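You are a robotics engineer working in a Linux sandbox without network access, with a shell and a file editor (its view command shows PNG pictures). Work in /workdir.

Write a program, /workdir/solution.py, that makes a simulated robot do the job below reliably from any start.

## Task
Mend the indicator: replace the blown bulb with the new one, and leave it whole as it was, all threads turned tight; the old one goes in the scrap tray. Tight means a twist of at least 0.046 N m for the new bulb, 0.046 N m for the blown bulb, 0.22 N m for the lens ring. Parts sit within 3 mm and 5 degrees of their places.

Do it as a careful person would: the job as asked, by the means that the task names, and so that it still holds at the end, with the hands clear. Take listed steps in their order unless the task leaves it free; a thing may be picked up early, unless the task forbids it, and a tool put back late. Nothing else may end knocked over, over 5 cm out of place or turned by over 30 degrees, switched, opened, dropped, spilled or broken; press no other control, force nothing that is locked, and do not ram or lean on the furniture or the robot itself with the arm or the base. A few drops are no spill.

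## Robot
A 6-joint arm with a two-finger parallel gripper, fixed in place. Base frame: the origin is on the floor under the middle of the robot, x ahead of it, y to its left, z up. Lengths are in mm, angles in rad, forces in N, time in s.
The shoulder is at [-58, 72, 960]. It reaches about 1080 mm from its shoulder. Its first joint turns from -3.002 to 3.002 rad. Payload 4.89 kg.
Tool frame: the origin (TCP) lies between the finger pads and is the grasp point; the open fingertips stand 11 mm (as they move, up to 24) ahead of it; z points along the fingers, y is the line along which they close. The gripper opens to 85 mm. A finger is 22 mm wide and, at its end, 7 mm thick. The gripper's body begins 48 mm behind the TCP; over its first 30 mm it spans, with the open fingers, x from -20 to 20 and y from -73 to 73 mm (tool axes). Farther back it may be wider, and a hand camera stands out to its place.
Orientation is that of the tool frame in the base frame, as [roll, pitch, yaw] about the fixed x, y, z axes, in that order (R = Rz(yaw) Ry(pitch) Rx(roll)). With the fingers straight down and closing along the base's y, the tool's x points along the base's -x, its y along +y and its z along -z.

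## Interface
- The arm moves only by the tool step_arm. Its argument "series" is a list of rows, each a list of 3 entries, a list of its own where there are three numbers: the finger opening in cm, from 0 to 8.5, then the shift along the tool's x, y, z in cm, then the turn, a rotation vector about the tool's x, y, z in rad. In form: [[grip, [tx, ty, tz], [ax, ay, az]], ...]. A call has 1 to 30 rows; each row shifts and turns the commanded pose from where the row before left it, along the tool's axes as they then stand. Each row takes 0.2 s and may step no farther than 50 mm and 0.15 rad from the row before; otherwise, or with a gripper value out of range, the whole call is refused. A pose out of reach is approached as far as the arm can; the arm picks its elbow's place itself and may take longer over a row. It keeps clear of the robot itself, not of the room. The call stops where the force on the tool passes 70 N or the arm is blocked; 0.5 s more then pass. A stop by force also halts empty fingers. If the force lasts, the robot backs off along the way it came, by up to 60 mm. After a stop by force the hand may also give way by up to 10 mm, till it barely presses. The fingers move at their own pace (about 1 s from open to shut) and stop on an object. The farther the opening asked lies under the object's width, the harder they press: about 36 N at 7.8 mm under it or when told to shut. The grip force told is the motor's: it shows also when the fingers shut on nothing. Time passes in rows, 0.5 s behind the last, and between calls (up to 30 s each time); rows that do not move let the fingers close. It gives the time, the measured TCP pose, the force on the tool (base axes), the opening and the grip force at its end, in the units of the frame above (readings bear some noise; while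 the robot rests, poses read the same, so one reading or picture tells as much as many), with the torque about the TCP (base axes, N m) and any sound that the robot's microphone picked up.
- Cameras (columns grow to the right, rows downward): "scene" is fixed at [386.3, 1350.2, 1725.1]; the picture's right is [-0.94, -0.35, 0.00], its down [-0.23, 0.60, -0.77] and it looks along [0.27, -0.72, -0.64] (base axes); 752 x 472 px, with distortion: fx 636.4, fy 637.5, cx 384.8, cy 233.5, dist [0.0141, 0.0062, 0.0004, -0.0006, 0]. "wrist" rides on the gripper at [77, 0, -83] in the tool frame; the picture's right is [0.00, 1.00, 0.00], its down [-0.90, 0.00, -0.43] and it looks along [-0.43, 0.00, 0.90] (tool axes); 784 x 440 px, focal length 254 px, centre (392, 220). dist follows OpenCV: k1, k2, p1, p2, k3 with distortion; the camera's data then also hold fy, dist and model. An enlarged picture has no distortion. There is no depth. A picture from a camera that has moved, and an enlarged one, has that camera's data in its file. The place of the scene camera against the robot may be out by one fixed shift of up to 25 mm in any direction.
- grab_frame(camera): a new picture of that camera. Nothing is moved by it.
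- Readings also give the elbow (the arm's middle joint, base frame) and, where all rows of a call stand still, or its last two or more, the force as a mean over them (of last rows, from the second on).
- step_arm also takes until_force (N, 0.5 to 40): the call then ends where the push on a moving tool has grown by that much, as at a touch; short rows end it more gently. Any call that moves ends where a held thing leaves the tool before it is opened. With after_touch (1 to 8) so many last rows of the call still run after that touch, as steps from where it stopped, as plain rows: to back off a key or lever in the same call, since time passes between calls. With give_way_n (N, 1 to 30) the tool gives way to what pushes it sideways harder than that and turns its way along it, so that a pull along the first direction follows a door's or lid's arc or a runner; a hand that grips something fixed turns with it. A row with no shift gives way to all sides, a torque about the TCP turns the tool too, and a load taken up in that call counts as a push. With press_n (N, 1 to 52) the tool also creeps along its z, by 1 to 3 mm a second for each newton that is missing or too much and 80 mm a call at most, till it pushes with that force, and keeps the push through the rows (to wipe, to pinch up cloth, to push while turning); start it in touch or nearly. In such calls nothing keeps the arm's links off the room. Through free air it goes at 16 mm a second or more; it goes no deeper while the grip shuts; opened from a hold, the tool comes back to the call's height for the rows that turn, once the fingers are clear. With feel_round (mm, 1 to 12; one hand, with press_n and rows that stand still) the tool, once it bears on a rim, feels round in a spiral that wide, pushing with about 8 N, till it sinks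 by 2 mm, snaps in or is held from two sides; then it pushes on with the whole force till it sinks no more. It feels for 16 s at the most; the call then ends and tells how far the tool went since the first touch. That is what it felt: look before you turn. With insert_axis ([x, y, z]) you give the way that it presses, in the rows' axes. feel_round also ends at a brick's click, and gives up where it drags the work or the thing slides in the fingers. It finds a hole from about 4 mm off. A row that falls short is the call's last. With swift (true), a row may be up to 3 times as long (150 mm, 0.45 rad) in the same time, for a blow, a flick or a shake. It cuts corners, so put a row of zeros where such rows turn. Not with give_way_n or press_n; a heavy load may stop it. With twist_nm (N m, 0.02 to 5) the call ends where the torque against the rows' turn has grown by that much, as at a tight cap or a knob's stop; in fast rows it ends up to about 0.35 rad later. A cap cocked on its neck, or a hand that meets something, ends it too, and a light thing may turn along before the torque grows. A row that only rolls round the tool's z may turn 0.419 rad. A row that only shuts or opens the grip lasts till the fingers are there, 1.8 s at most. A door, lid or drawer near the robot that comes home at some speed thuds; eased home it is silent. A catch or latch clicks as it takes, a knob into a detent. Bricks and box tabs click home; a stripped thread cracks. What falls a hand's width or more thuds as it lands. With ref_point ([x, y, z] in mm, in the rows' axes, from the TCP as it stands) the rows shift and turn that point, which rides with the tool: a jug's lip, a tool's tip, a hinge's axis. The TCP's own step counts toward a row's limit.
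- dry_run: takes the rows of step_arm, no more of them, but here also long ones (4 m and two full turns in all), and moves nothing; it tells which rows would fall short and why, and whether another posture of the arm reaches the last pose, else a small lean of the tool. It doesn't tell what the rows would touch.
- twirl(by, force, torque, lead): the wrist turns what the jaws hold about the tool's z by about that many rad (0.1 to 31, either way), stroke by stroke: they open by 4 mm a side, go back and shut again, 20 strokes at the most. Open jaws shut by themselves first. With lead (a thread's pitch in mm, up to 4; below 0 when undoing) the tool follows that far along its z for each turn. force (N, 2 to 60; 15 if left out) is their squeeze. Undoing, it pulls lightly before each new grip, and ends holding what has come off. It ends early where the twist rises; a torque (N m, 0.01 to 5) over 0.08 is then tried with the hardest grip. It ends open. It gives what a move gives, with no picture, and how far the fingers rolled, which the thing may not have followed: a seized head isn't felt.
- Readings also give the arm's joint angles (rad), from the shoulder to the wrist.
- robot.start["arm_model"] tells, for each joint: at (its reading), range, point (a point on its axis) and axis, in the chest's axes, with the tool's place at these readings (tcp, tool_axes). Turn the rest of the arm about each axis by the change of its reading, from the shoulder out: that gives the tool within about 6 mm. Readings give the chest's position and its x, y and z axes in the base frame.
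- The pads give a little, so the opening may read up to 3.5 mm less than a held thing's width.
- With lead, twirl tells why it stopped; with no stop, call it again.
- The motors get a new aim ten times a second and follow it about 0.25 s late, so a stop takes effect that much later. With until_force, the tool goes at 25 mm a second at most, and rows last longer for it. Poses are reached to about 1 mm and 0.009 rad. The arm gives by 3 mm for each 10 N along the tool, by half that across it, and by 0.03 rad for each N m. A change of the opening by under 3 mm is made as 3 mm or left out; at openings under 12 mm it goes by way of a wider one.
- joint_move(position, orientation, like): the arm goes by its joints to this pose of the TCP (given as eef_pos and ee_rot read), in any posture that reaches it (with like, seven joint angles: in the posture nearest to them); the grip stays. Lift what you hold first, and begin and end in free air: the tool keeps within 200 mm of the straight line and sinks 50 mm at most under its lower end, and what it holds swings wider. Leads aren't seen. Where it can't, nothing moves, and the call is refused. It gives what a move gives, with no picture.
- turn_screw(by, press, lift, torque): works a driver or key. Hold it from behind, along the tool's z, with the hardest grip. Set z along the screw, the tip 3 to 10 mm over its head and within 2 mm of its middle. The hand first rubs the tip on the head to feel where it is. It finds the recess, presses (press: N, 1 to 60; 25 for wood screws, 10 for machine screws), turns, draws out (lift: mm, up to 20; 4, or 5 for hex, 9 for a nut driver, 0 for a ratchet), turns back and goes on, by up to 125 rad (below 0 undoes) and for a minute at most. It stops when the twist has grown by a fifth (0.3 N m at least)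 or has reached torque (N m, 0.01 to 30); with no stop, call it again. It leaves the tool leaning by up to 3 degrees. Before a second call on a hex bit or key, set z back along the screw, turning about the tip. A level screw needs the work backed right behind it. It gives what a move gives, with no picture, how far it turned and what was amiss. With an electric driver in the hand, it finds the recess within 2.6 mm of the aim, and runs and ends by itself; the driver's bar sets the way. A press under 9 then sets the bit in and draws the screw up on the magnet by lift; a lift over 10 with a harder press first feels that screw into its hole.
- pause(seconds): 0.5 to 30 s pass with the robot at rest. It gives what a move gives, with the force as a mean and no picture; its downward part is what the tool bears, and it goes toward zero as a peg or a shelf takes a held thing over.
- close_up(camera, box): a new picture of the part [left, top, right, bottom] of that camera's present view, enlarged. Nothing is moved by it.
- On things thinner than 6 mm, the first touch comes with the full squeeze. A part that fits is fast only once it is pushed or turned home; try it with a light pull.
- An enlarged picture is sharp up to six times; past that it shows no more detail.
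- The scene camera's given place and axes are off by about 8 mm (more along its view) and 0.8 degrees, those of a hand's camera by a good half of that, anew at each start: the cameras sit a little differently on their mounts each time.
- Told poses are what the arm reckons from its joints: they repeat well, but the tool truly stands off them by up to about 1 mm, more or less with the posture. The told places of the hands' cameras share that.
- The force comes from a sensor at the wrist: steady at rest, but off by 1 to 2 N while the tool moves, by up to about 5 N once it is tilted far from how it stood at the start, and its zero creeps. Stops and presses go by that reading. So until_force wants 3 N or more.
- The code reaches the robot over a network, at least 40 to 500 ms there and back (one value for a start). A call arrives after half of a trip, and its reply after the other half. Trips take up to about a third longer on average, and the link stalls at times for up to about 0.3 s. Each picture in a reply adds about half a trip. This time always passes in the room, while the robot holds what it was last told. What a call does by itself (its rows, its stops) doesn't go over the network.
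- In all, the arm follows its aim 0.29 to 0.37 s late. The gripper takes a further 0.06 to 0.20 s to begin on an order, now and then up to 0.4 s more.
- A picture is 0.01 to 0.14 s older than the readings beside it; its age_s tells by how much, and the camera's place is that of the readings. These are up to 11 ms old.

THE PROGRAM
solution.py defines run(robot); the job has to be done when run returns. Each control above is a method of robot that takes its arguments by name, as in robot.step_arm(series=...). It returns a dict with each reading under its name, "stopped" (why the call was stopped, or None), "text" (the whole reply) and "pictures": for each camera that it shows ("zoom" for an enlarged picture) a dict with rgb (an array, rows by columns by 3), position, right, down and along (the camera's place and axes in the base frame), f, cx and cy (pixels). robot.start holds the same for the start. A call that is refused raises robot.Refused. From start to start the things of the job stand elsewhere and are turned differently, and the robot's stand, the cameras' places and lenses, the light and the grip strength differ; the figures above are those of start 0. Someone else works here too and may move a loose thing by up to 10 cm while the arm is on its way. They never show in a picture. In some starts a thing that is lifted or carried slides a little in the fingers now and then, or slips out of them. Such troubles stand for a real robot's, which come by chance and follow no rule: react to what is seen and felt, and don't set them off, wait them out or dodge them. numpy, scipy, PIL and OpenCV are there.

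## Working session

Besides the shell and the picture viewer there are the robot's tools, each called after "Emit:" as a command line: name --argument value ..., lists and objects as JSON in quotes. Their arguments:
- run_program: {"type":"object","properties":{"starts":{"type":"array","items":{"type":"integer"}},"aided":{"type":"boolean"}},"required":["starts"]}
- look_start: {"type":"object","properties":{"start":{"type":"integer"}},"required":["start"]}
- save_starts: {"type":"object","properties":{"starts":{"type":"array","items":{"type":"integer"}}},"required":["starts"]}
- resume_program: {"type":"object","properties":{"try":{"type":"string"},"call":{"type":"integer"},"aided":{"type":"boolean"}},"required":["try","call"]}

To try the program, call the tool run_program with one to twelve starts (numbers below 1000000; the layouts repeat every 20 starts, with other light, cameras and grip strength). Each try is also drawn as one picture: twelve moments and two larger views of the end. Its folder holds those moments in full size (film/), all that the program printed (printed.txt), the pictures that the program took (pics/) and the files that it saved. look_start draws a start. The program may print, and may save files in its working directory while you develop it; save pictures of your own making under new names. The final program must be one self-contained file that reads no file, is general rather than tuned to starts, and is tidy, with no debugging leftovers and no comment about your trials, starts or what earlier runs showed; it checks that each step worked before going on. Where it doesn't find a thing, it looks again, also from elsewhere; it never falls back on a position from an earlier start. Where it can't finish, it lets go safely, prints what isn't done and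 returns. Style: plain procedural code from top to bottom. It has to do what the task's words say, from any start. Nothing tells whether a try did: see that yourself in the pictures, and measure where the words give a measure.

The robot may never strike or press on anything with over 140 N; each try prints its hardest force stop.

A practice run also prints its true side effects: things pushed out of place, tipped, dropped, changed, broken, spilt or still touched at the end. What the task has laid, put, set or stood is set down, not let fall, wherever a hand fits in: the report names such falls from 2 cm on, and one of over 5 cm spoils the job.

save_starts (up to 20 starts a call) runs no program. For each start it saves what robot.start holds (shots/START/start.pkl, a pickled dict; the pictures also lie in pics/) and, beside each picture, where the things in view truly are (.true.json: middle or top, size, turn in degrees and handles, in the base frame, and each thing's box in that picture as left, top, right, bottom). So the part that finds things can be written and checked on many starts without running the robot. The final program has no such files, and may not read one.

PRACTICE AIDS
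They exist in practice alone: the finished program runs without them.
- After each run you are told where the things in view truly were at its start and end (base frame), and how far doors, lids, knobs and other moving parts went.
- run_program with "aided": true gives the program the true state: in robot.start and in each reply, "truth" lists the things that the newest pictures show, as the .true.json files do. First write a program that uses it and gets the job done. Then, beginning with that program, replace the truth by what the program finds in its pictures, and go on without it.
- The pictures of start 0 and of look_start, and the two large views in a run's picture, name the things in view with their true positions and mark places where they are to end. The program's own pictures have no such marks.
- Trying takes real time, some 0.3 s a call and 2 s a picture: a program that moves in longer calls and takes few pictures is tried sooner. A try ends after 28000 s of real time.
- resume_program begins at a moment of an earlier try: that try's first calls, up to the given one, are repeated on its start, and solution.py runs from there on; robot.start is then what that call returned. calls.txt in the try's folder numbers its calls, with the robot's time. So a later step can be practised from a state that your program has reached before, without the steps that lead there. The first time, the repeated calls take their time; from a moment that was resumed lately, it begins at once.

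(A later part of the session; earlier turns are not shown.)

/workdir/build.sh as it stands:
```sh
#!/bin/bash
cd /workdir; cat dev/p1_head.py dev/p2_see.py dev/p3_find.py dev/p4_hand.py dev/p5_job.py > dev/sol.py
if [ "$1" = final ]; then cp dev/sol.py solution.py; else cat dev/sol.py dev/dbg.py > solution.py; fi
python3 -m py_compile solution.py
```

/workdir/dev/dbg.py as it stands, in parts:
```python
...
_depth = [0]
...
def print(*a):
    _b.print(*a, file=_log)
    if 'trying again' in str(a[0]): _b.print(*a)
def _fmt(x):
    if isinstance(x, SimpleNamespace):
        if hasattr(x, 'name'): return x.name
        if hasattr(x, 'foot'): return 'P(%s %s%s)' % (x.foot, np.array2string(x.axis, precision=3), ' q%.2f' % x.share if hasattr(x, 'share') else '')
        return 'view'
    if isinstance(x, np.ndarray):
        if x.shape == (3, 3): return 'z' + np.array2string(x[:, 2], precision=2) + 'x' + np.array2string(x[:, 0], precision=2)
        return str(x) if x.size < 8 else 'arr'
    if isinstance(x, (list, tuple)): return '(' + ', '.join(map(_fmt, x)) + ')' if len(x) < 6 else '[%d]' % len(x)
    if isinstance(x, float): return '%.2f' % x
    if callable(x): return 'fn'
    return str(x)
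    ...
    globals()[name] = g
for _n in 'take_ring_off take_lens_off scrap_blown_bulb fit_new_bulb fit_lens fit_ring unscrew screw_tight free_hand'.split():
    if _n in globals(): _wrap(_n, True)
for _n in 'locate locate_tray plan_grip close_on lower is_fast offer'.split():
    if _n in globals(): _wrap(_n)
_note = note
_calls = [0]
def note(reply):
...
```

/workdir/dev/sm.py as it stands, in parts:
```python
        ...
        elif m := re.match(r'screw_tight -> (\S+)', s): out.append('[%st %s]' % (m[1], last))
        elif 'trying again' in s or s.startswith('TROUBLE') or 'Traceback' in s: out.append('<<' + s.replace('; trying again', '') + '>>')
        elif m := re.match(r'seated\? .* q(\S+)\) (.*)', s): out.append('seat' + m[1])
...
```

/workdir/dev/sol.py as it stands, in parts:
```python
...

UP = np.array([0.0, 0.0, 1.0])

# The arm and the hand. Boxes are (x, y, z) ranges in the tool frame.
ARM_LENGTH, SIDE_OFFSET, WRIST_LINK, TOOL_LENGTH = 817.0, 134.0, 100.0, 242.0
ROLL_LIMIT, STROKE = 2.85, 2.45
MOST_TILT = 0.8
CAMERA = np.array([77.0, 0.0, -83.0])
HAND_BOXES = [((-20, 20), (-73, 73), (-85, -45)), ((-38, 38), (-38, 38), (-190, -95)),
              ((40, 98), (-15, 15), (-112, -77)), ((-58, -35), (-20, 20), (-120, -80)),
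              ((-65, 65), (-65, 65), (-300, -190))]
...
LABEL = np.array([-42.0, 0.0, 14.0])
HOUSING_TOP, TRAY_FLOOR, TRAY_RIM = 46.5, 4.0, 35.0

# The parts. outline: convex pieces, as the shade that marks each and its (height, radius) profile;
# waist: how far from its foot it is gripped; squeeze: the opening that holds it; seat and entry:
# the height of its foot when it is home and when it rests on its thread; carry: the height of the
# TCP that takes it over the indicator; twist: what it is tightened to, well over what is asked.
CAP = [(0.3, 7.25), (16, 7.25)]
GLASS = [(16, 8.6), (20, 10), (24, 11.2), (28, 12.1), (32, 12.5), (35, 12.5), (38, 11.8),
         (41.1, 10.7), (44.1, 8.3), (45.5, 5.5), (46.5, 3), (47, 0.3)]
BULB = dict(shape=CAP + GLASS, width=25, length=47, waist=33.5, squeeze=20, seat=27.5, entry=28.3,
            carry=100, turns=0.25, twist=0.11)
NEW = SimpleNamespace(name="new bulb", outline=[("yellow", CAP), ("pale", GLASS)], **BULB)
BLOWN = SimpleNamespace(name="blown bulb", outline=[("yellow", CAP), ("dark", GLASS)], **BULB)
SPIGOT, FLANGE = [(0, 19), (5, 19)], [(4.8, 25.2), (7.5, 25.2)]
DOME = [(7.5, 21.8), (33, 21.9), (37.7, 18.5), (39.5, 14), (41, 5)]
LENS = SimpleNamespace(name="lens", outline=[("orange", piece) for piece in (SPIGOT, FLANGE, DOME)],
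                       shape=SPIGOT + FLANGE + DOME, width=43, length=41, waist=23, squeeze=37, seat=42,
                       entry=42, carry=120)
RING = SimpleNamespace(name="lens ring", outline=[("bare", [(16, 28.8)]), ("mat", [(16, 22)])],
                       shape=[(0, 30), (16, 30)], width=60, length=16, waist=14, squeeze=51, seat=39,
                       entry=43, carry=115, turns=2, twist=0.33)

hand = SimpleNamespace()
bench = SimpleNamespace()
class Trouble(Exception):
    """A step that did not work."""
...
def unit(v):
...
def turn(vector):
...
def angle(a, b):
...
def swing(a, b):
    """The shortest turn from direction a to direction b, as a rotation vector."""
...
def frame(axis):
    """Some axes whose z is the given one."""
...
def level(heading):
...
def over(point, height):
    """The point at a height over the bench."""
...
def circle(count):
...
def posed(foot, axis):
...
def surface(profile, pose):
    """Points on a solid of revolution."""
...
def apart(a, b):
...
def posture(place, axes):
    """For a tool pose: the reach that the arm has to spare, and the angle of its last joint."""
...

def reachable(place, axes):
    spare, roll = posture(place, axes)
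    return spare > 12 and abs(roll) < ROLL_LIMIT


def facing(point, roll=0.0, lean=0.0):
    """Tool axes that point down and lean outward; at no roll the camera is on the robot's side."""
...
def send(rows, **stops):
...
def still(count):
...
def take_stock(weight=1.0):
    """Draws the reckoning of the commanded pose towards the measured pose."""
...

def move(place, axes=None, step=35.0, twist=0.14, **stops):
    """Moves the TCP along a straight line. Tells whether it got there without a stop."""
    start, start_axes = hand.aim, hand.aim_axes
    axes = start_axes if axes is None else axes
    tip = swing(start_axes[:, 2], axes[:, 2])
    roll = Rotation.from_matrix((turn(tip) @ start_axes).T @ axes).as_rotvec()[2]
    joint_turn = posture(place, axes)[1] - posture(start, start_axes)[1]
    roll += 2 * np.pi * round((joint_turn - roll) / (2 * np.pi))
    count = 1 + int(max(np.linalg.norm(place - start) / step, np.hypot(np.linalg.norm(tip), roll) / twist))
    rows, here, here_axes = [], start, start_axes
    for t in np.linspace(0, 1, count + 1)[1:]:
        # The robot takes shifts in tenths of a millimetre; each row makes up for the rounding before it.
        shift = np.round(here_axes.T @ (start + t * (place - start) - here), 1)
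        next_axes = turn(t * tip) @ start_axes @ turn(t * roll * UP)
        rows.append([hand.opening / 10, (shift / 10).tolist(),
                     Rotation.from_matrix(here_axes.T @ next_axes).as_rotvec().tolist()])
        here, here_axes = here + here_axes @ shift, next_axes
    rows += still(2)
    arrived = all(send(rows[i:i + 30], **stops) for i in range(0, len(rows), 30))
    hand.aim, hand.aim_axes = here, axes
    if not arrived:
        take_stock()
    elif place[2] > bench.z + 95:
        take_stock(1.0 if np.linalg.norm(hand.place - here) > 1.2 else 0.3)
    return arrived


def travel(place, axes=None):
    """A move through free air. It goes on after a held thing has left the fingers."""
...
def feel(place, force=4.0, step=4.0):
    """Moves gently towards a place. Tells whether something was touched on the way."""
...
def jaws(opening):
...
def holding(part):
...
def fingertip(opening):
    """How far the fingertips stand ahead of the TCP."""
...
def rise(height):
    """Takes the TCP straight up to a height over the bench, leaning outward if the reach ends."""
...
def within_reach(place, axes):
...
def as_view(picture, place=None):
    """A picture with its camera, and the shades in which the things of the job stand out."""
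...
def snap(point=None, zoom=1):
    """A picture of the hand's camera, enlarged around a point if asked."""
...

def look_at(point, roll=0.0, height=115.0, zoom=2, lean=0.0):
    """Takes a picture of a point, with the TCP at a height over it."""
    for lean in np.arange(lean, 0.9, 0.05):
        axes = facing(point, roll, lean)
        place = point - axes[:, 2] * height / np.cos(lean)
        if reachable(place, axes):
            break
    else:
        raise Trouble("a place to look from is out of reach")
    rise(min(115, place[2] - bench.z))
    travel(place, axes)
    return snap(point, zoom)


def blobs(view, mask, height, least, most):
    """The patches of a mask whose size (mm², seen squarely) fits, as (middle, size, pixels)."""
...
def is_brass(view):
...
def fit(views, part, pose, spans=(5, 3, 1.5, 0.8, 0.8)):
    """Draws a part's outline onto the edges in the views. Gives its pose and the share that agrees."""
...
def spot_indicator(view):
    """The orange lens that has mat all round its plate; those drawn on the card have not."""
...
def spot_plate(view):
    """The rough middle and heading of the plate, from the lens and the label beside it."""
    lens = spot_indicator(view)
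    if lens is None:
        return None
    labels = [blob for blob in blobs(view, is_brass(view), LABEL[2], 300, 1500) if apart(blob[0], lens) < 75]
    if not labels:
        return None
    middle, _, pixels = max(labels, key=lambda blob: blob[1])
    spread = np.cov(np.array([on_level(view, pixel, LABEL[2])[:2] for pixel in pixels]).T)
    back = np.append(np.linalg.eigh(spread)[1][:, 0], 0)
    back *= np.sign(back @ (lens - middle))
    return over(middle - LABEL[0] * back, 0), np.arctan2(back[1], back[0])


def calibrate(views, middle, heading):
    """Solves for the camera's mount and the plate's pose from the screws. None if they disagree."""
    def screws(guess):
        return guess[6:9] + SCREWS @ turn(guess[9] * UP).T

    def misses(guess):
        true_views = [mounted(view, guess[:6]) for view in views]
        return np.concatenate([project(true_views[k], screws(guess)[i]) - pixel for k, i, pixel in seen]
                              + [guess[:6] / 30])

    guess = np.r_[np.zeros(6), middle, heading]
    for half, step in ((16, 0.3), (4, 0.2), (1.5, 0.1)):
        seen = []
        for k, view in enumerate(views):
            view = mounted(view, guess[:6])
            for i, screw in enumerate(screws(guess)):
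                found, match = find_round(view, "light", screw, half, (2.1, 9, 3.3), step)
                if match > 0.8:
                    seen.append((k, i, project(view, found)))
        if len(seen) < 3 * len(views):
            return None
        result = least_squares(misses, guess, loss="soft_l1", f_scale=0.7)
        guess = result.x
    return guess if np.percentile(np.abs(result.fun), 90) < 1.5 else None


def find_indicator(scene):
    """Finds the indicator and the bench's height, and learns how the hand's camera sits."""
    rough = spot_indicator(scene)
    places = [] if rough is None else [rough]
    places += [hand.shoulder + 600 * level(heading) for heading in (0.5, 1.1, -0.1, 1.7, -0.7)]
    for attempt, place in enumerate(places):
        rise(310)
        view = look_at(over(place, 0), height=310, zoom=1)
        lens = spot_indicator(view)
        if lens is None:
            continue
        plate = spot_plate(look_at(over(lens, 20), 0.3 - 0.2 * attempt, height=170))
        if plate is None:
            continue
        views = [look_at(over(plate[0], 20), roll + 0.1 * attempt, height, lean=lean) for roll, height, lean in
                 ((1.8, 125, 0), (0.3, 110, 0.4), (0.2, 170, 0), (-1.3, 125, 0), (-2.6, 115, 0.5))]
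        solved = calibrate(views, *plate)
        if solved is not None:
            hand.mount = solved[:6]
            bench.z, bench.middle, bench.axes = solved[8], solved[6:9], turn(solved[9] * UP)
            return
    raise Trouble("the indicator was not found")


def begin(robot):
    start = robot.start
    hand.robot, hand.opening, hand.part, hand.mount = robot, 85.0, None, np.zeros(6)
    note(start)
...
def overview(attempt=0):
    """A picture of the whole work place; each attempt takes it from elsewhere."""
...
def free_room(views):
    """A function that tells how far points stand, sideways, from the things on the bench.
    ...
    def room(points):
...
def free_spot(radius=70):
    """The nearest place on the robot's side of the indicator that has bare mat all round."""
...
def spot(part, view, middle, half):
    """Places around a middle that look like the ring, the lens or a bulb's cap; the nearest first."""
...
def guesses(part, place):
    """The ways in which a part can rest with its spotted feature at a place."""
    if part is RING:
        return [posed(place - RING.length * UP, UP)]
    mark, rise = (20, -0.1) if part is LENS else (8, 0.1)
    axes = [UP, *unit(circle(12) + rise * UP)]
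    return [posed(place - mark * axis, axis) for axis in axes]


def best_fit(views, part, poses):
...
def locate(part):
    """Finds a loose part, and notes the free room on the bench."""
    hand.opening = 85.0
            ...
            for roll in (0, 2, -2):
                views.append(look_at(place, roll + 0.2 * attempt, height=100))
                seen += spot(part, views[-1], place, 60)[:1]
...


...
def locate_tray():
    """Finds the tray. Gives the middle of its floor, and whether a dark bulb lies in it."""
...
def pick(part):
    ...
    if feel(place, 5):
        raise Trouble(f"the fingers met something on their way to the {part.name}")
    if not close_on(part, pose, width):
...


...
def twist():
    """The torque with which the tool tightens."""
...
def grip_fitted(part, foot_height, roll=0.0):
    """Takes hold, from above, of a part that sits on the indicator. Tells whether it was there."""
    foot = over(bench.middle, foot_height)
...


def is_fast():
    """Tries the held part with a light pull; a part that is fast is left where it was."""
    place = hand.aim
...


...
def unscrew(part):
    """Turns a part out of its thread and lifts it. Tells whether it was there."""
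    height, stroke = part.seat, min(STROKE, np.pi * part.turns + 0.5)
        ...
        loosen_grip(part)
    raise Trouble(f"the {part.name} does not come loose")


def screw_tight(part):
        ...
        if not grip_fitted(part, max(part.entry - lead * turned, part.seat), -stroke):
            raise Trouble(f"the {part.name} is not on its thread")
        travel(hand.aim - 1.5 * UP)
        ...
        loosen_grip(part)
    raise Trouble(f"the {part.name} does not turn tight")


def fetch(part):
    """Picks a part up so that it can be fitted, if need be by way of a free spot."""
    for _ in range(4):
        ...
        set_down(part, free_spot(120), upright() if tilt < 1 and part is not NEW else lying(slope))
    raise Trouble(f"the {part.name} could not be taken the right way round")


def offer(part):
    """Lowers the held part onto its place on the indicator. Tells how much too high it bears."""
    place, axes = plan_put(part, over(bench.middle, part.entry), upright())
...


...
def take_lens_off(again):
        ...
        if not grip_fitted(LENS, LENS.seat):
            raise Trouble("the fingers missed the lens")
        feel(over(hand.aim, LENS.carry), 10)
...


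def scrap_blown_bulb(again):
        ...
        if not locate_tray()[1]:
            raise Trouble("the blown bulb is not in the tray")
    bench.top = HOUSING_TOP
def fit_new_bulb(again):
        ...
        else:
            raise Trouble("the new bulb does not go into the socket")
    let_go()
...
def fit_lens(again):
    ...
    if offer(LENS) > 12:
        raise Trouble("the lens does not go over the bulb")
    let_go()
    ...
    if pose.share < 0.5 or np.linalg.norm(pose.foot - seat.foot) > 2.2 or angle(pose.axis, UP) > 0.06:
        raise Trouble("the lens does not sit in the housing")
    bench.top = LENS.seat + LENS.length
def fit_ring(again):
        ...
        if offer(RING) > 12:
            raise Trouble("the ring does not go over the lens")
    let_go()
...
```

View /tmp/m.png

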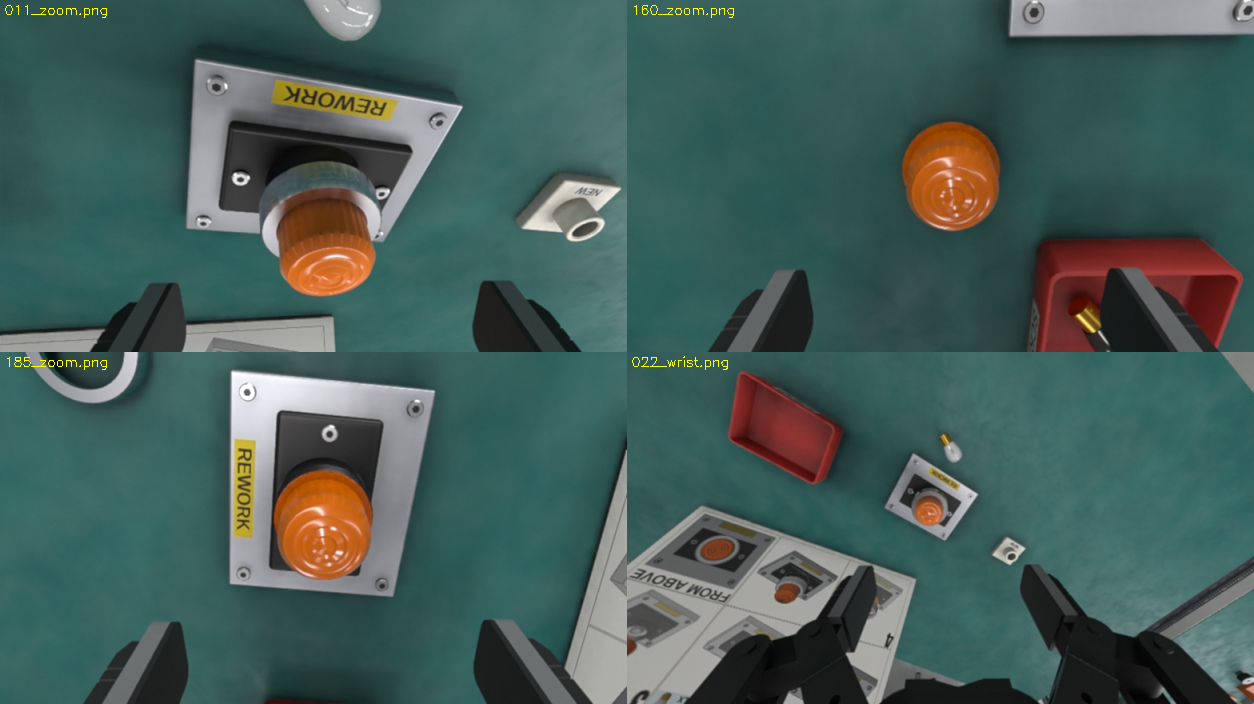

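```bash
cd /workdir && cp -r dev dev_bak_023 && python3 - <<'EOF'
import re
def sub(path, old, new):
    s = open(path).read()
    assert s.count(old) == 1, (path, old, s.count(old))
    open(path, 'w').write(s.replace(old, new))

p = 'dev/p1_head.py'
sub(p, '''# The parts. outline: convex pieces, as the shade that marks each and its (height, radius) profile;
# waist: how far from its foot it is gripped; squeeze: the opening that holds it; seat and entry:
# the height of its foot when it is home and when it rests on its thread; carry: the height of the
# TCP that takes it over the indicator; twist: what it is tightened to, well over what is asked.
''', '''# The parts.
#   shape        its (height, radius) profile
#   outline      its convex pieces, each with the shade in which it stands out
#   waist, width how far from its foot it is gripped, and how wide it is there
#   squeeze      the opening that holds it
#   slope        how its axis rises when it lies on its side
#   seat, entry  the height of its foot when it is home, and when it rests on its thread
#   carry        the height of the TCP that takes it over the indicator
#   twist        what it is tightened to, well over what is asked
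''')
sub(p, '''BULB = dict(shape=CAP + GLASS, width=25, length=47, waist=33.5, squeeze=20, seat=27.5, entry=28.3,
            carry=100, turns=0.25, twist=0.11)''', '''BULB = dict(shape=CAP + GLASS, length=47, waist=33.5, width=25, squeeze=20, slope=0.16,
            seat=27.5, entry=28.3, carry=100, turns=0.25, twist=0.11)''')
sub(p, '''shape=SPIGOT + FLANGE + DOME, width=43, length=41, waist=23, squeeze=37, seat=42,
                       entry=42, carry=120)''', '''shape=SPIGOT + FLANGE + DOME, length=41, waist=23, width=43, squeeze=37, slope=-0.12,
                       seat=42, entry=42, carry=120)''')
sub(p, '''shape=[(0, 30), (16, 30)], width=60, length=16, waist=14, squeeze=51, seat=39,
                       entry=43, carry=115, turns=2, twist=0.33)''', '''shape=[(0, 30), (16, 30)], length=16, waist=14, width=60, squeeze=51, slope=0.0,
                       seat=39, entry=43, carry=115, turns=2, twist=0.33)''')
sub(p, '''def reachable(place, axes):
    spare, roll = posture(place, axes)
    return spare > 12 and abs(roll) < ROLL_LIMIT
''', '''def strain(place, axes):
    """How near a tool pose takes the arm to its limits; infinite beyond them."""
    spare, roll = posture(place, axes)
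    return 4 / spare + 0.1 * abs(roll) if spare > 12 and abs(roll) < ROLL_LIMIT else np.inf
''')
p = 'dev/p2_see.py'
sub(p, "        if reachable(place, axes):\n", "        if strain(place, axes) < np.inf:\n")
sub(p, '''def find_indicator(scene):
    """Finds the indicator and the bench's height, and learns how the hand's camera sits."""
    rough = spot_indicator(scene)
    places = [] if rough is None else [rough]
    places += [hand.shoulder + 600 * level(heading) for heading in (0.5, 1.1, -0.1, 1.7, -0.7)]
    for attempt, place in enumerate(places):
        rise(310)
        view = look_at(over(place, 0), height=310, zoom=1)
        lens = spot_indicator(view)
        if lens is None:
            continue
        plate = spot_plate(look_at(over(lens, 20), 0.3 - 0.2 * attempt, height=170))
        if plate is None:
            continue
        views = [look_at(over(plate[0], 20), roll + 0.1 * attempt, height, lean=lean) for roll, height, lean in
                 ((1.8, 125, 0), (0.3, 110, 0.4), (0.2, 170, 0), (-1.3, 125, 0), (-2.6, 115, 0.5))]
        solved = calibrate(views, *plate)
        if solved is not None:
            hand.mount = solved[:6]
            bench.z, bench.middle, bench.axes = solved[8], solved[6:9], turn(solved[9] * UP)
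            return
    raise Trouble("the indicator was not found")


def begin(robot):
    start = robot.start
''', '''def find_indicator(attempt):
    """Finds the indicator and the bench's height, and learns how the hand's camera sits."""
    rough = None if attempt % 2 else spot_indicator(as_view(hand.robot.start["pictures"]["scene"]))
    if rough is None:
        rough = hand.shoulder + 600 * level((0.5, 0.7, 1.2, -0.1, -0.7, 1.7)[attempt])
    rise(310)
    lens = spot_indicator(look_at(over(rough, 0), 0.2 * attempt, height=310, zoom=1))
    if lens is None:
        raise Trouble("the indicator is not in sight")
    plate = spot_plate(look_at(over(lens, 20), 0.3 - 0.2 * attempt, height=170))
    views = [look_at(over(plate[0], 20), roll + 0.1 * attempt, height, lean=lean) for roll, height, lean in
             ((1.8, 125, 0), (0.3, 110, 0.4), (0.2, 170, 0), (-1.3, 125, 0), (-2.6, 115, 0.5))]
    solved = calibrate(views, *plate)
    hand.mount = solved[:6]
    bench.z, bench.middle, bench.axes = solved[8], solved[6:9], turn(solved[9] * UP)


def begin(robot):
    """Sets up what is known of the hand and the bench before anything moves."""
    start = robot.start
''')
sub(p, '''    if lens is None:
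        return None
    labels = [blob for blob in blobs(view, is_brass(view), LABEL[2], 300, 1500) if apart(blob[0], lens) < 75]
    if not labels:
        return None
''', '''    labels = [blob for blob in blobs(view, is_brass(view), LABEL[2], 300, 1500)
              if lens is not None and apart(blob[0], lens) < 75]
    if not labels:
        raise Trouble("the indicator's label is not in sight")
''')
sub(p, '''from the screws. None if they disagree."""''', '''from the screws."""''')
sub(p, '''        if len(seen) < 3 * len(views):
            return None
''', '''        if len(seen) < 3 * len(views):
            raise Trouble("too few of the plate's screws are in sight")
''')
sub(p, '''    return guess if np.percentile(np.abs(result.fun), 90) < 1.5 else None
''', '''    if np.percentile(np.abs(result.fun), 90) > 1.5:
        raise Trouble("the views of the plate's screws disagree")
    return guess
''')
p = 'dev/p3_find.py'
sub(p, '''    mark, rise = (20, -0.1) if part is LENS else (8, 0.1)
    axes = [UP, *unit(circle(12) + rise * UP)]
''', '''    mark = 20 if part is LENS else 8
    axes = [UP, -UP, *unit(circle(12) + part.slope * UP)]
''')
EOF
cat > dev/p4_hand.py <<'EOF'
# ---------------------------------------------------------------- taking and setting down

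def box_points(boxes, step):
    """Points that fill some boxes."""
    grids = [np.meshgrid(*[np.linspace(a, b, 2 + int(abs(b - a) / step)) for a, b in box]) for box in boxes]
    return np.concatenate([np.stack(grid, -1).reshape(-1, 3) for grid in grids])


def crowding(place, axes, opening):
    """By how much the fingers and the hand lack room in a tool pose."""
    tip, inner = fingertip(opening), opening / 2
    fingers = [((-11, 11), (side * inner, side * (inner + thickness)), depth) for side in (-1, 1)
               for thickness, depth in ((7, (tip - 7, tip)), (13, (-15, tip - 7)), (30, (-45, -15)))]
    lack = 0
    for points, margin, floor in ((box_points(fingers, 6), 7, 0), (box_points(HAND_BOXES, 18), 16, 15)):
        points = place + points @ axes.T
        gaps = np.where(points[:, 2] > bench.z + floor, bench.room(points), 0)
        lack += 10 * max(1 - gaps.min() / margin, 0) ** 2 + 50 * np.sqrt(np.mean(gaps == 0))
    return lack


def grip_place(centre, axes, width):
    """The TCP that puts the pads on a point while the fingers' lowest corner clears the bench."""
    inset = (centre[2] - bench.z - 1.5) / (abs(axes[2, 0]) + abs(axes[2, 2]))
    return centre + axes @ [np.sign(axes[2, 0]) * max(11 - inset, 0), 0, min(inset, 12) - fingertip(width)]


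def plan_grip(part, pose):
    """The best grip with level jaws; its cost is infinite if there is none.

    A grip from which the part can be stood up is worth most; a bulb may also be taken end to end.
    """
    on_side = abs(pose.axis[2]) < 0.7
    along = unit(pose.axis * [1, 1, 0])
    best = SimpleNamespace(cost=np.inf)
    for across in circle(48) @ turn(np.arctan2(along[1], along[0]) * UP).T:
        skew = abs(across @ along) * on_side
        if skew < 0.4:
            centre, width, penalty = pose.foot + part.waist * pose.axis, part.width, 2 * skew
        elif skew > 0.999 and part in (NEW, BLOWN):
            centre, width, penalty = pose.foot + part.length / 2 * pose.axis, part.length + 1, 2
        else:
            continue
        for lean in np.linspace(-0.9, 0.9, 19):
            ahead = turn(lean * across) @ -UP
            axes = np.column_stack([np.cross(across, ahead), across, ahead])
            place = grip_place(centre, axes, width)
            tilt = angle(ahead, -pose.axis)
            cost = penalty + 2 * on_side * (axes[:, 0] @ along > 0.5)
            if part is BLOWN or tilt > MOST_TILT:
                cost += 3 + abs(lean) + 10 * max(tilt - 3 * MOST_TILT, 0)
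            else:
                cost += tilt + 2 * max(abs(lean) - 0.7, 0)
            if cost < best.cost:
                cost += max(strain(place, axes), strain(place + 60 * UP, axes))
            if cost < best.cost:
                cost += crowding(place, axes, width + 9)
            if cost < best.cost:
                best = SimpleNamespace(place=place, axes=axes, width=width, cost=cost)
    return best


def in_hand(pose):
    """A pose in the tool frame."""
    return posed(hand.axes.T @ (pose.foot - hand.place), hand.axes.T @ pose.axis)


def carried(place, axes):
    """The pose of the held part for a tool pose."""
    return posed(place + axes @ hand.held.foot, axes @ hand.held.axis)


def close_on(part, pose, width):
    """Shuts the fingers on a part and notes how it sits in them. Tells whether it was there."""
    jaws(width - (part.width - part.squeeze))
    send(still(2))
    if abs(hand.reply["width"] - width + 0.5) > 3:
        let_go()
        return False
    hand.part, hand.held = part, in_hand(pose)
    middle = part.waist if width == part.width else part.length / 2
    hand.held.foot[1] = -middle * hand.held.axis[1]
    return True


def let_go():
    """Opens the fingers a little and takes them clear."""
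    jaws(min(85, max(hand.reply["width"], hand.opening) + 10))
    hand.part = None
    rise(CLEAR)


def pick(part):
    """Takes a loose part and lifts it."""
    pose = locate(part)
    grip = plan_grip(part, pose)
    if grip.cost == np.inf:
        raise Trouble(f"the {part.name} is out of reach")
    hand.opening = grip.width + 9
    travel(*within_reach(over(grip.place, 110), grip.axes))
    travel(over(grip.place, max(grip.place[2] - bench.z + 50, 70)), grip.axes)
    if fit([snap(pose.foot, 2)], part, pose, (0.8,)).share < 0.3:
        raise Trouble(f"the {part.name} is no longer where it was seen")
    if feel(grip.place, 5):
        raise Trouble(f"the fingers met something on their way to the {part.name}")
    if not close_on(part, pose, grip.width):
        raise Trouble(f"the fingers missed the {part.name}")
    travel(grip.place + 25 * UP)
    rise(part.carry)
    still_held(part)


def still_held(part):
    if not holding(part):
        raise Trouble(f"the {part.name} slipped out of the fingers")


def inspect(part):
    """Measures how the held part sits in the fingers, with bare mat behind it."""
    place = free_spot()
    axes = facing(place)
    travel(over(place, part.carry) + 50 * axes[:, 0], axes)
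    still_held(part)
    pose = carried(hand.place, hand.axes)
    view = snap(pose.foot + part.length / 2 * pose.axis, 2)
    found = fit([view], part, pose)
    if found.share < 0.6:
        waist = pose.foot + part.waist * pose.axis
        tipped = [turn(tip * hand.axes[:, 1]) @ pose.axis for tip in (0, -0.3, 0.3, -0.6, 0.6)]
        found = best_fit([view], part, [posed(waist - part.waist * axis - drop * UP, axis)
                                        for axis in tipped for drop in (0, 6)])
    if found.share > 0.35:
        hand.held = in_hand(found)


def upright():
    """Tool axes with which the held part stands upright."""
    return turn(swing(hand.aim_axes @ hand.held.axis, UP)) @ hand.aim_axes


def lying(part):
    """Tool axes with which the held part comes nearest to lying on its side; rather with the camera up."""
    def miss(axes):
        slope = np.pi / 2 - angle(axes @ hand.held.axis, UP)
        return abs(slope - part.slope) + 0.2 * abs(axes[2, 0]) - 0.1 * axes[2, 0]

    return min((facing(hand.aim, lean=lean) for lean in np.arange(-0.85, 0.86, 0.02)), key=miss)


def plan_put(part, place, axes, regrip=False):
    """The tool pose, of any heading, that sets the held part's lowest point on a place.

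    With regrip, it also counts how well the part can be taken up again from there.
    """
    best, least = None, np.inf
    for heading in np.arange(0, 2 * np.pi, np.pi / 12):
        turned = turn(heading * UP) @ axes
        points = surface(part.shape, hand.held) @ turned.T
        tcp = place - [*points.mean(axis=0)[:2], points[:, 2].min()]
        cost = max(strain(tcp, turned), strain(over(tcp, part.carry), turned))
        if cost < least:
            cost += crowding(tcp, turned, part.width + 10)
        if cost < least and regrip:
            cost += 2 * plan_grip(part, carried(tcp, turned)).cost
        if cost < least:
            best, least = (tcp, turned), cost
    if best is None:
        raise Trouble(f"the place for the {part.name} is out of reach")
    return best


def lower(part, place, axes, careful=8.0):
    """Lowers the held part till it bears, slowly over the last mm. Tells how far over the place that is."""
    travel(over(place, max(part.carry, place[2] - bench.z + careful)), axes)
    still_held(part)
    touched = feel(place + careful * UP) or feel(place - 5 * UP, step=1)
    still_held(part)
    return hand.place[2] - place[2] if touched else -5.0


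def set_down(part, place, axes, regrip=False):
    """Sets the held part on a place and lets go of it."""
    if lower(part, *plan_put(part, place, axes, regrip)) > 12:
        raise Trouble(f"something is in the way of the {part.name}")
    let_go()


EOF
cat > dev/p5_job.py <<'EOF'
# ---------------------------------------------------------------- work on the indicator

def grip_fitted(part, foot_height, roll=0.0):
    """Takes hold, from above, of a part that sits on the indicator. Tells whether it was there."""
    foot = over(bench.middle, foot_height)
    axes = facing(foot, roll)
    place = grip_place(foot + part.waist * UP, axes, part.width)
    hand.opening = part.width + 11.0
    if apart(hand.aim, place) > 3:
        rise(CLEAR)
        travel(over(place, CLEAR), axes)
    travel(over(place, hand.aim[2] - bench.z), axes)
    if feel(place, 5):
        raise Trouble(f"the fingers met something on their way to the {part.name}")
    return close_on(part, posed(foot, UP), part.width)


def is_fast():
    """Tries the held part with a light pull; a part that is fast is left where it was."""
    place = hand.aim
    if not feel(place + 7 * UP, 6, step=1):
        return False
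    travel(place)
    return True


def loosen_grip(part):
    """Opens the fingers so far that they can turn back around the part."""
    jaws(part.width + 11)
    hand.part = None


def unscrew(part):
    """Turns a part out of its thread and lifts it. Tells whether it was there."""
    height, stroke = part.seat, min(STROKE, np.pi * part.turns + 0.5)
    for _ in range(int(part.turns * np.pi / stroke) + 4):
        if not grip_fitted(part, height, stroke):
            return False
        lift = min((part.entry - part.seat) * stroke / np.pi / part.turns, part.entry - height)
        height += lift
        travel(hand.aim + lift * UP, facing(bench.middle, -stroke))
        if height > part.entry - 0.1 and not is_fast() and not feel(over(hand.aim, part.carry), 10):
            return True
        loosen_grip(part)
    raise Trouble(f"the {part.name} does not come loose")


def takes_twist(part):
    """Turns the held part on in small steps. Tells whether the twist rose to the full value."""
    for _ in range(10):
        travel(hand.aim, hand.aim_axes @ turn(0.03 * UP))
        if hand.reply["torque"][2] >= part.twist:
            return True
    return False


def screw_tight(part):
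    """Turns a part that rests on its thread until it is home, holds a pull and takes the full twist."""
    lead = (part.entry - part.seat) / part.turns / (2 * np.pi)
    stroke, turned = min(STROKE, np.pi * part.turns + 0.8), 0.0
    for _ in range(int(part.turns * np.pi / stroke) + 4):
        if not grip_fitted(part, max(part.entry - lead * turned, part.seat), -stroke):
            raise Trouble(f"the {part.name} is not on its thread")
        travel(hand.aim - 1.5 * UP)
        first = posture(hand.place, hand.axes)[1]
        free = move(hand.aim - 2 * stroke * lead * UP, facing(bench.middle, stroke), 0.08, twist_nm=part.twist)
        turned += posture(hand.place, hand.axes)[1] - first
        if not free and is_fast() and takes_twist(part):
            let_go()
            if turned / (2 * np.pi) < 0.7 * part.turns:
                raise Trouble(f"the {part.name} jams before it is home")
            return
        loosen_grip(part)
    raise Trouble(f"the {part.name} does not turn tight")


def fetch(part):
    """Picks a part up so that it can be fitted, if need be by way of a free spot."""
    for _ in range(4):
        pick(part)
        if part is NEW:
            inspect(part)
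        tilt = angle(hand.held.axis, -UP)
        standable = tilt < MOST_TILT + 0.1
        if tilt < 0.3 or standable and part is NEW:
            return
        set_down(part, free_spot(120), upright() if standable else lying(part), regrip=True)
    raise Trouble(f"the {part.name} could not be taken the right way round")


def offer(part):
    """Lowers the held part onto its place on the indicator. Tells how much too high it bears."""
    place, axes = plan_put(part, over(bench.middle, part.entry), upright())
    high, before = lower(part, place, axes, careful=bench.top - part.entry + 6), np.inf
    while 2.5 < high < before - 2:
        send(still(3), press_n=7, feel_round=3, insert_axis=(-hand.axes[2]).tolist())
        take_stock()
        still_held(part)
        high, before = hand.place[2] - place[2], high
    return high


# ---------------------------------------------------------------- the steps of the job
# Each is told how often it has gone wrong before, and then first checks how things stand.

def take_ring_off(attempt):
    bench.room = free_room([overview(attempt)])
    if unscrew(RING):
        set_down(RING, free_spot(), upright())


def take_lens_off(attempt):
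    if not attempt:
        bench.room = free_room([overview()])
        if not grip_fitted(LENS, LENS.seat):
            raise Trouble("the fingers missed the lens")
        if feel(over(hand.aim, LENS.carry), 10):
            raise Trouble("the lens does not come off")
    elif apart(locate(LENS).foot, bench.middle) < 80:
        fetch(LENS)
    if hand.part:
        set_down(LENS, free_spot(), upright())
    bench.top = BLOWN.seat + BLOWN.length


def scrap_blown_bulb(attempt):
    tray, filled = locate_tray()
    if not (attempt and filled):
        if not unscrew(BLOWN):
            pick(BLOWN)
        set_down(BLOWN, tray, lying(BLOWN))
        if not locate_tray()[1]:
            raise Trouble("the blown bulb is not in the tray")
    bench.top = HOUSING_TOP


def fit_new_bulb(attempt):
    if not (attempt and unscrew(NEW)):
        fetch(NEW)
    if offer(NEW) > 4:
        rise(NEW.carry)
        inspect(NEW)
        if offer(NEW) > 4:
            raise Trouble("the new bulb does not go into the socket")
    let_go()
    screw_tight(NEW)
    bench.top = NEW.seat + NEW.length


def fit_lens(attempt):
    fetch(LENS)
    if offer(LENS) > 12:
        raise Trouble("the lens does not go over the bulb")
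    let_go()
    seat = posed(over(bench.middle, LENS.seat), UP)
    hand.opening = 85.0
    views = [look_at(seat.foot + 20 * UP, roll + 0.1 * attempt, height=100) for roll in (0, 2, -2)]
    pose = fit(views, LENS, seat)
    if pose.share < 0.5 or np.linalg.norm(pose.foot - seat.foot) > 2.2 or angle(pose.axis, UP) > 0.06:
        raise Trouble("the lens does not sit in the housing")
    bench.top = LENS.seat + LENS.length


def fit_ring(attempt):
    if not (attempt and unscrew(RING)):
        fetch(RING)
    if offer(RING) > 12:
        raise Trouble("the ring does not go over the lens")
    let_go()
    screw_tight(RING)


def clear_hand():
    """Sets down what is held, unless it is fast, and takes the fingers clear."""
    part = hand.part
    if part and holding(part) and not is_fast():
        rise(part.carry)
        lower(part, *plan_put(part, free_spot(), hand.aim_axes))
    let_go()


def withdraw(attempt):
    clear_hand()
    rise(200 + 10 * attempt)


def persist(step):
    """Tries a step until it works, a few times at the most. Tells whether it did."""
    for attempt in range(ATTEMPTS):
        try:
            if attempt:
                clear_hand()
            step(attempt)
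            return True
        except (Trouble, hand.robot.Refused) as trouble:
            print(f"Trouble: {trouble}")
    return False


def run(robot):
    begin(robot)
    steps = [find_indicator, take_ring_off, take_lens_off, scrap_blown_bulb, fit_new_bulb, fit_lens, fit_ring]
    while steps and persist(steps[0]):
        steps.pop(0)
    if not persist(withdraw):
        steps.append(withdraw)
    if steps:
        print("Not done: " + ", ".join(step.__name__.replace("_", " ") for step in steps))
    else:
        print("The indicator is mended, and the blown bulb is in the scrap tray.")
EOF
python3 - <<'EOF'
def sub(path, old, new):
    s = open(path).read()
    assert s.count(old) == 1, (path, old, s.count(old))
    open(path, 'w').write(s.replace(old, new))
import os; os.chdir('/workdir')
p='dev/p1_head.py'
sub(p, "def move(place, axes=None, step=35.0, twist=0.14, **stops):", "def move(place, axes=None, arc=0.14, step=35.0, **stops):")
sub(p, "roll) / twist))", "roll) / arc))")
sub(p, '''"""Moves the TCP along a straight line. Tells whether it got there without a stop."""''', '''"""Moves the TCP along a line, in rows of at most an arc and a step. Tells whether nothing stopped it."""''')
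sub(p, '''ROLL_LIMIT, STROKE = 2.85, 2.45
MOST_TILT = 0.8
''', '''ROLL_LIMIT = 2.85  # of the last joint, either way
STROKE = 2.45  # how far the wrist rolls, either way, to turn a thread
MOST_TILT = 0.8  # of the tool against a part that is to be stood up
CLEAR = 115  # the height of the TCP at which empty fingers pass over everything
''')
sub(p, '''UP = np.array([0.0, 0.0, 1.0])
''', '''UP = np.array([0.0, 0.0, 1.0])
ATTEMPTS = 6
''')
sub('dev/p2_see.py', "def look_at(point, roll=0.0, height=115.0, zoom=2, lean=0.0):", "def look_at(point, roll=0.0, height=100.0, zoom=2, lean=0.0):")
sub('dev/p2_see.py', "rise(min(115, place[2] - bench.z))", "rise(min(CLEAR, place[2] - bench.z))")
sub('dev/p3_find.py', "roll + 0.2 * attempt, height=100))", "roll + 0.2 * attempt))")
sub('dev/p5_job.py', "roll + 0.1 * attempt, height=100) for", "roll + 0.1 * attempt) for")
p='dev/dbg.py'
sub(p, "if 'trying again' in str(a[0]): _b.print(*a)", "if str(a[0]).startswith(('Trouble:', 'Not done')): _b.print(*a)")
sub(p, "screw_tight free_hand", "screw_tight clear_hand")
sub(p, "        return 'view'\n", "        if hasattr(x, 'cost'): return 'G' + _fmt(list(vars(x).values()))\n        return 'view'\n")
sub(p, "'locate locate_tray plan_grip close_on lower is_fast offer'", "'locate locate_tray close_on lower is_fast offer takes_twist'")
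sub(p, "_note = note\n", '''_plan_grip = plan_grip
def plan_grip(part, pose):
    out = _plan_grip(part, pose)
    if hand.part is None: print('  ' * _depth[0] + 'plan_grip', _fmt(out))
    return out
_move = move
def move(place, axes=None, arc=0.14, step=35.0, **k):
    a = posture(hand.place, hand.axes)[1]; out = _move(place, axes, arc, step, **k)
    if 'twist_nm' in k: print('  ' * _depth[0] + 'stroke %.2f' % ((posture(hand.place, hand.axes)[1] - a) / 2 / np.pi))
    return out
_note = note
''')
p='dev/sm.py'
sub(p, "elif m := re.match(r'screw_tight -> (\\S+)', s): out.append('[%st %s]' % (m[1], last))", "elif m := re.match(r'stroke (\\S+)', s): turns += float(m[1])\n        elif s.startswith('> screw_tight'): turns = 0\n        elif s.startswith('screw_tight ->'): out.append('[%.2ft %s]' % (turns, last))")
sub(p, "elif 'trying again' in s or s.startswith('TROUBLE') or", "elif s.startswith(('Trouble:', 'Not done', 'INJECT')) or")
sub(p, "s.replace('; trying again', '')", "s.replace('Trouble: ', '')")
EOF
./build.sh && python3 -m pyflakes dev/sol.py 2>&1 | head
```

```text
python3.13: No module named pyflakes
```

Emit:
run_program --starts '[120,129,136,138,146,141,152,157]' --aided true

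```text
start 120: the program ran to its end; ended at 597 s after 255 calls; force stops 0; side effects: none; picture: runs/024_start120/film.png
truly, at the start (base frame, mm): indicator lens middle [700.0, 450.0, 802.0], turned -90.0 degrees; new bulb middle [746.0, 626.0, 751.0], turned 100.0 degrees; lens ring middle [700.0, 450.0, 787.0], turned -90.0 degrees; scrap tray top [720.0, 210.0, 744.0], turned -90.0 degrees
truly, at the end (base frame, mm): indicator lens middle [700.0, 450.0, 802.0], turned -75.0 degrees; lens ring middle [700.0, 450.0, 787.0], turned -134.0 degrees; blown bulb middle [718.0, 212.0, 754.0], turned -130.0 degrees; scrap tray top [720.0, 210.0, 744.0], turned -90.0 degrees; spare holder middle [706.0, 607.0, 754.0], turned -112.0 degrees; scrap tray middle [720.0, 210.0, 757.0], turned -90.0 degrees; leaflet middle [997.0, 508.0, 873.0], turned -102.0 degrees

start 129: the program ran to its end; ended at 623 s after 262 calls; force stops 0; side effects: none; picture: runs/024_start129/film.png
truly, at the start (base frame, mm): indicator lens middle [600.0, 350.0, 802.0], turned -90.0 degrees; new bulb middle [501.0, 419.0, 755.0], turned -114.0 degrees; lens ring middle [600.0, 350.0, 787.0], turned -90.0 degrees; scrap tray top [620.0, 110.0, 744.0], turned -90.0 degrees; spare holder middle [501.0, 454.0, 754.0], turned -90.0 degrees; scrap tray middle [620.0, 110.0, 757.0], turned -90.0 degrees
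truly, at the end (base frame, mm): indicator lens middle [600.0, 349.0, 802.0], turned -119.0 degrees; lens ring middle [600.0, 350.0, 787.0], turned -123.0 degrees; blown bulb middle [618.0, 116.0, 754.0], turned -132.0 degrees; scrap tray top [620.0, 110.0, 744.0], turned -90.0 degrees; spare holder middle [501.0, 454.0, 754.0], turned -90.0 degrees; leaflet middle [869.0, 389.0, 873.0], turned -84.0 degrees; scrap tray middle [620.0, 110.0, 757.0], turned -90.0 degrees
Trouble: the lens is no longer where it was seen

start 136: the program ran to its end; ended at 642 s after 245 calls; force stops 0; side effects: none; picture: runs/024_start136/film.png
truly, at the start (base frame, mm): indicator lens middle [700.0, 450.0, 802.0], turned -90.0 degrees; new bulb middle [807.0, 628.0, 750.0], turned 159.0 degrees; lens ring middle [700.0, 450.0, 787.0], turned -90.0 degrees; scrap tray top [720.0, 210.0, 744.0], turned -90.0 degrees; scrap tray middle [720.0, 210.0, 757.0], turned -90.0 degrees
truly, at the end (base frame, mm): indicator lens middle [700.0, 450.0, 802.0], turned -76.0 degrees; lens ring middle [700.0, 450.0, 787.0], turned -120.0 degrees; blown bulb middle [715.0, 216.0, 754.0], turned -132.0 degrees; scrap tray top [720.0, 210.0, 744.0], turned -90.0 degrees; spare holder middle [709.0, 639.0, 754.0], turned -99.0 degrees; leaflet middle [955.0, 380.0, 873.0], turned -73.0 degrees; scrap tray middle [720.0, 210.0, 757.0], turned -90.0 degrees

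start 138: the program ran to its end; ended at 652 s after 245 calls; force stops 0; side effects: none; picture: runs/024_start138/film.png
truly, at the start (base frame, mm): indicator lens middle [800.0, 350.0, 802.0], turned -90.0 degrees; new bulb middle [803.0, 613.0, 751.0], turned 109.0 degrees; lens ring middle [800.0, 350.0, 787.0], turned -90.0 degrees; scrap tray top [820.0, 110.0, 744.0], turned -90.0 degrees; scrap tray middle [820.0, 110.0, 757.0], turned -90.0 degrees
truly, at the end (base frame, mm): indicator lens middle [800.0, 350.0, 802.0], turned -90.0 degrees; lens ring middle [800.0, 350.0, 787.0], turned -105.0 degrees; blown bulb middle [818.0, 119.0, 754.0], turned -150.0 degrees; scrap tray top [820.0, 110.0, 744.0], turned -90.0 degrees; spare holder middle [810.0, 540.0, 754.0], turned -90.0 degrees; scrap tray middle [820.0, 110.0, 757.0], turned -90.0 degrees; leaflet middle [1101.0, 304.0, 873.0], turned -100.0 degrees

start 146: the program ran to its end; ended at 608 s after 270 calls; force stops 0; side effects: none; picture: runs/024_start146/film.png
truly, at the start (base frame, mm): indicator lens middle [750.0, 450.0, 802.0], turned -90.0 degrees; new bulb middle [836.0, 653.0, 751.0], turned 4.0 degrees; lens ring middle [750.0, 450.0, 787.0], turned -90.0 degrees; scrap tray top [770.0, 210.0, 744.0], turned -90.0 degrees
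truly, at the end (base frame, mm): indicator lens middle [750.0, 450.0, 802.0], turned -58.0 degrees; lens ring middle [750.0, 450.0, 787.0], turned -133.0 degrees; blown bulb middle [766.0, 217.0, 754.0], turned -142.0 degrees; scrap tray top [770.0, 210.0, 744.0], turned -90.0 degrees; spare holder middle [788.0, 645.0, 754.0], turned -54.0 degrees; scrap tray middle [770.0, 210.0, 757.0], turned -90.0 degrees; leaflet middle [1032.0, 528.0, 873.0], turned -85.0 degrees
Trouble: the ring does not go over the lens

start 141: the program ran to its end; ended at 572 s after 244 calls; force stops 0; side effects: none; picture: runs/024_start141/film.png
truly, at the start (base frame, mm): indicator lens middle [650.0, 400.0, 802.0], turned -90.0 degrees; new bulb middle [619.0, 494.0, 751.0], turned -126.0 degrees; lens ring middle [650.0, 400.0, 787.0], turned -90.0 degrees; scrap tray top [670.0, 160.0, 744.0], turned -90.0 degrees
truly, at the end (base frame, mm): indicator lens middle [650.0, 400.0, 802.0], turned -88.0 degrees; lens ring middle [650.0, 400.0, 787.0], turned -136.0 degrees; blown bulb middle [670.0, 169.0, 754.0], turned -161.0 degrees; scrap tray top [670.0, 160.0, 744.0], turned -90.0 degrees; spare holder middle [660.0, 590.0, 754.0], turned -90.0 degrees; leaflet middle [903.0, 320.0, 873.0], turned -95.0 degrees; scrap tray middle [670.0, 160.0, 757.0], turned -90.0 degrees

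start 152: the program ran to its end; ended at 542 s after 239 calls; force stops 0; side effects: none; picture: runs/024_start152/film.png
truly, at the start (base frame, mm): indicator lens middle [650.0, 350.0, 802.0], turned -90.0 degrees; new bulb middle [579.0, 403.0, 756.0], turned -153.0 degrees; lens ring middle [650.0, 350.0, 787.0], turned -90.0 degrees; scrap tray top [670.0, 110.0, 744.0], turned -90.0 degrees; scrap tray middle [670.0, 110.0, 757.0], turned -90.0 degrees
truly, at the end (base frame, mm): indicator lens middle [650.0, 350.0, 802.0], turned -90.0 degrees; lens ring middle [650.0, 350.0, 787.0], turned -121.0 degrees; blown bulb middle [671.0, 117.0, 754.0], turned -138.0 degrees; scrap tray top [670.0, 110.0, 744.0], turned -90.0 degrees; spare holder middle [660.0, 540.0, 754.0], turned -90.0 degrees; leaflet middle [893.0, 464.0, 873.0], turned -107.0 degrees; scrap tray middle [670.0, 110.0, 757.0], turned -90.0 degrees

start 157: the program ran to its end; ended at 607 s after 245 calls; force stops 0; side effects: none; picture: runs/024_start157/film.png
truly, at the start (base frame, mm): indicator lens middle [650.0, 350.0, 802.0], turned -90.0 degrees; new bulb middle [721.0, 430.0, 751.0], turned 139.0 degrees; lens ring middle [650.0, 350.0, 787.0], turned -90.0 degrees; scrap tray top [670.0, 110.0, 744.0], turned -90.0 degrees
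truly, at the end (base frame, mm): indicator lens middle [650.0, 350.0, 802.0], turned -90.0 degrees; lens ring middle [650.0, 350.0, 787.0], turned -122.0 degrees; blown bulb middle [666.0, 116.0, 754.0], turned -129.0 degrees; scrap tray top [670.0, 110.0, 744.0], turned -90.0 degrees; spare holder middle [660.0, 540.0, 754.0], turned -90.0 degrees; leaflet middle [939.0, 385.0, 873.0], turned -89.0 degrees; scrap tray middle [670.0, 110.0, 757.0], turned -90.0 degrees
```

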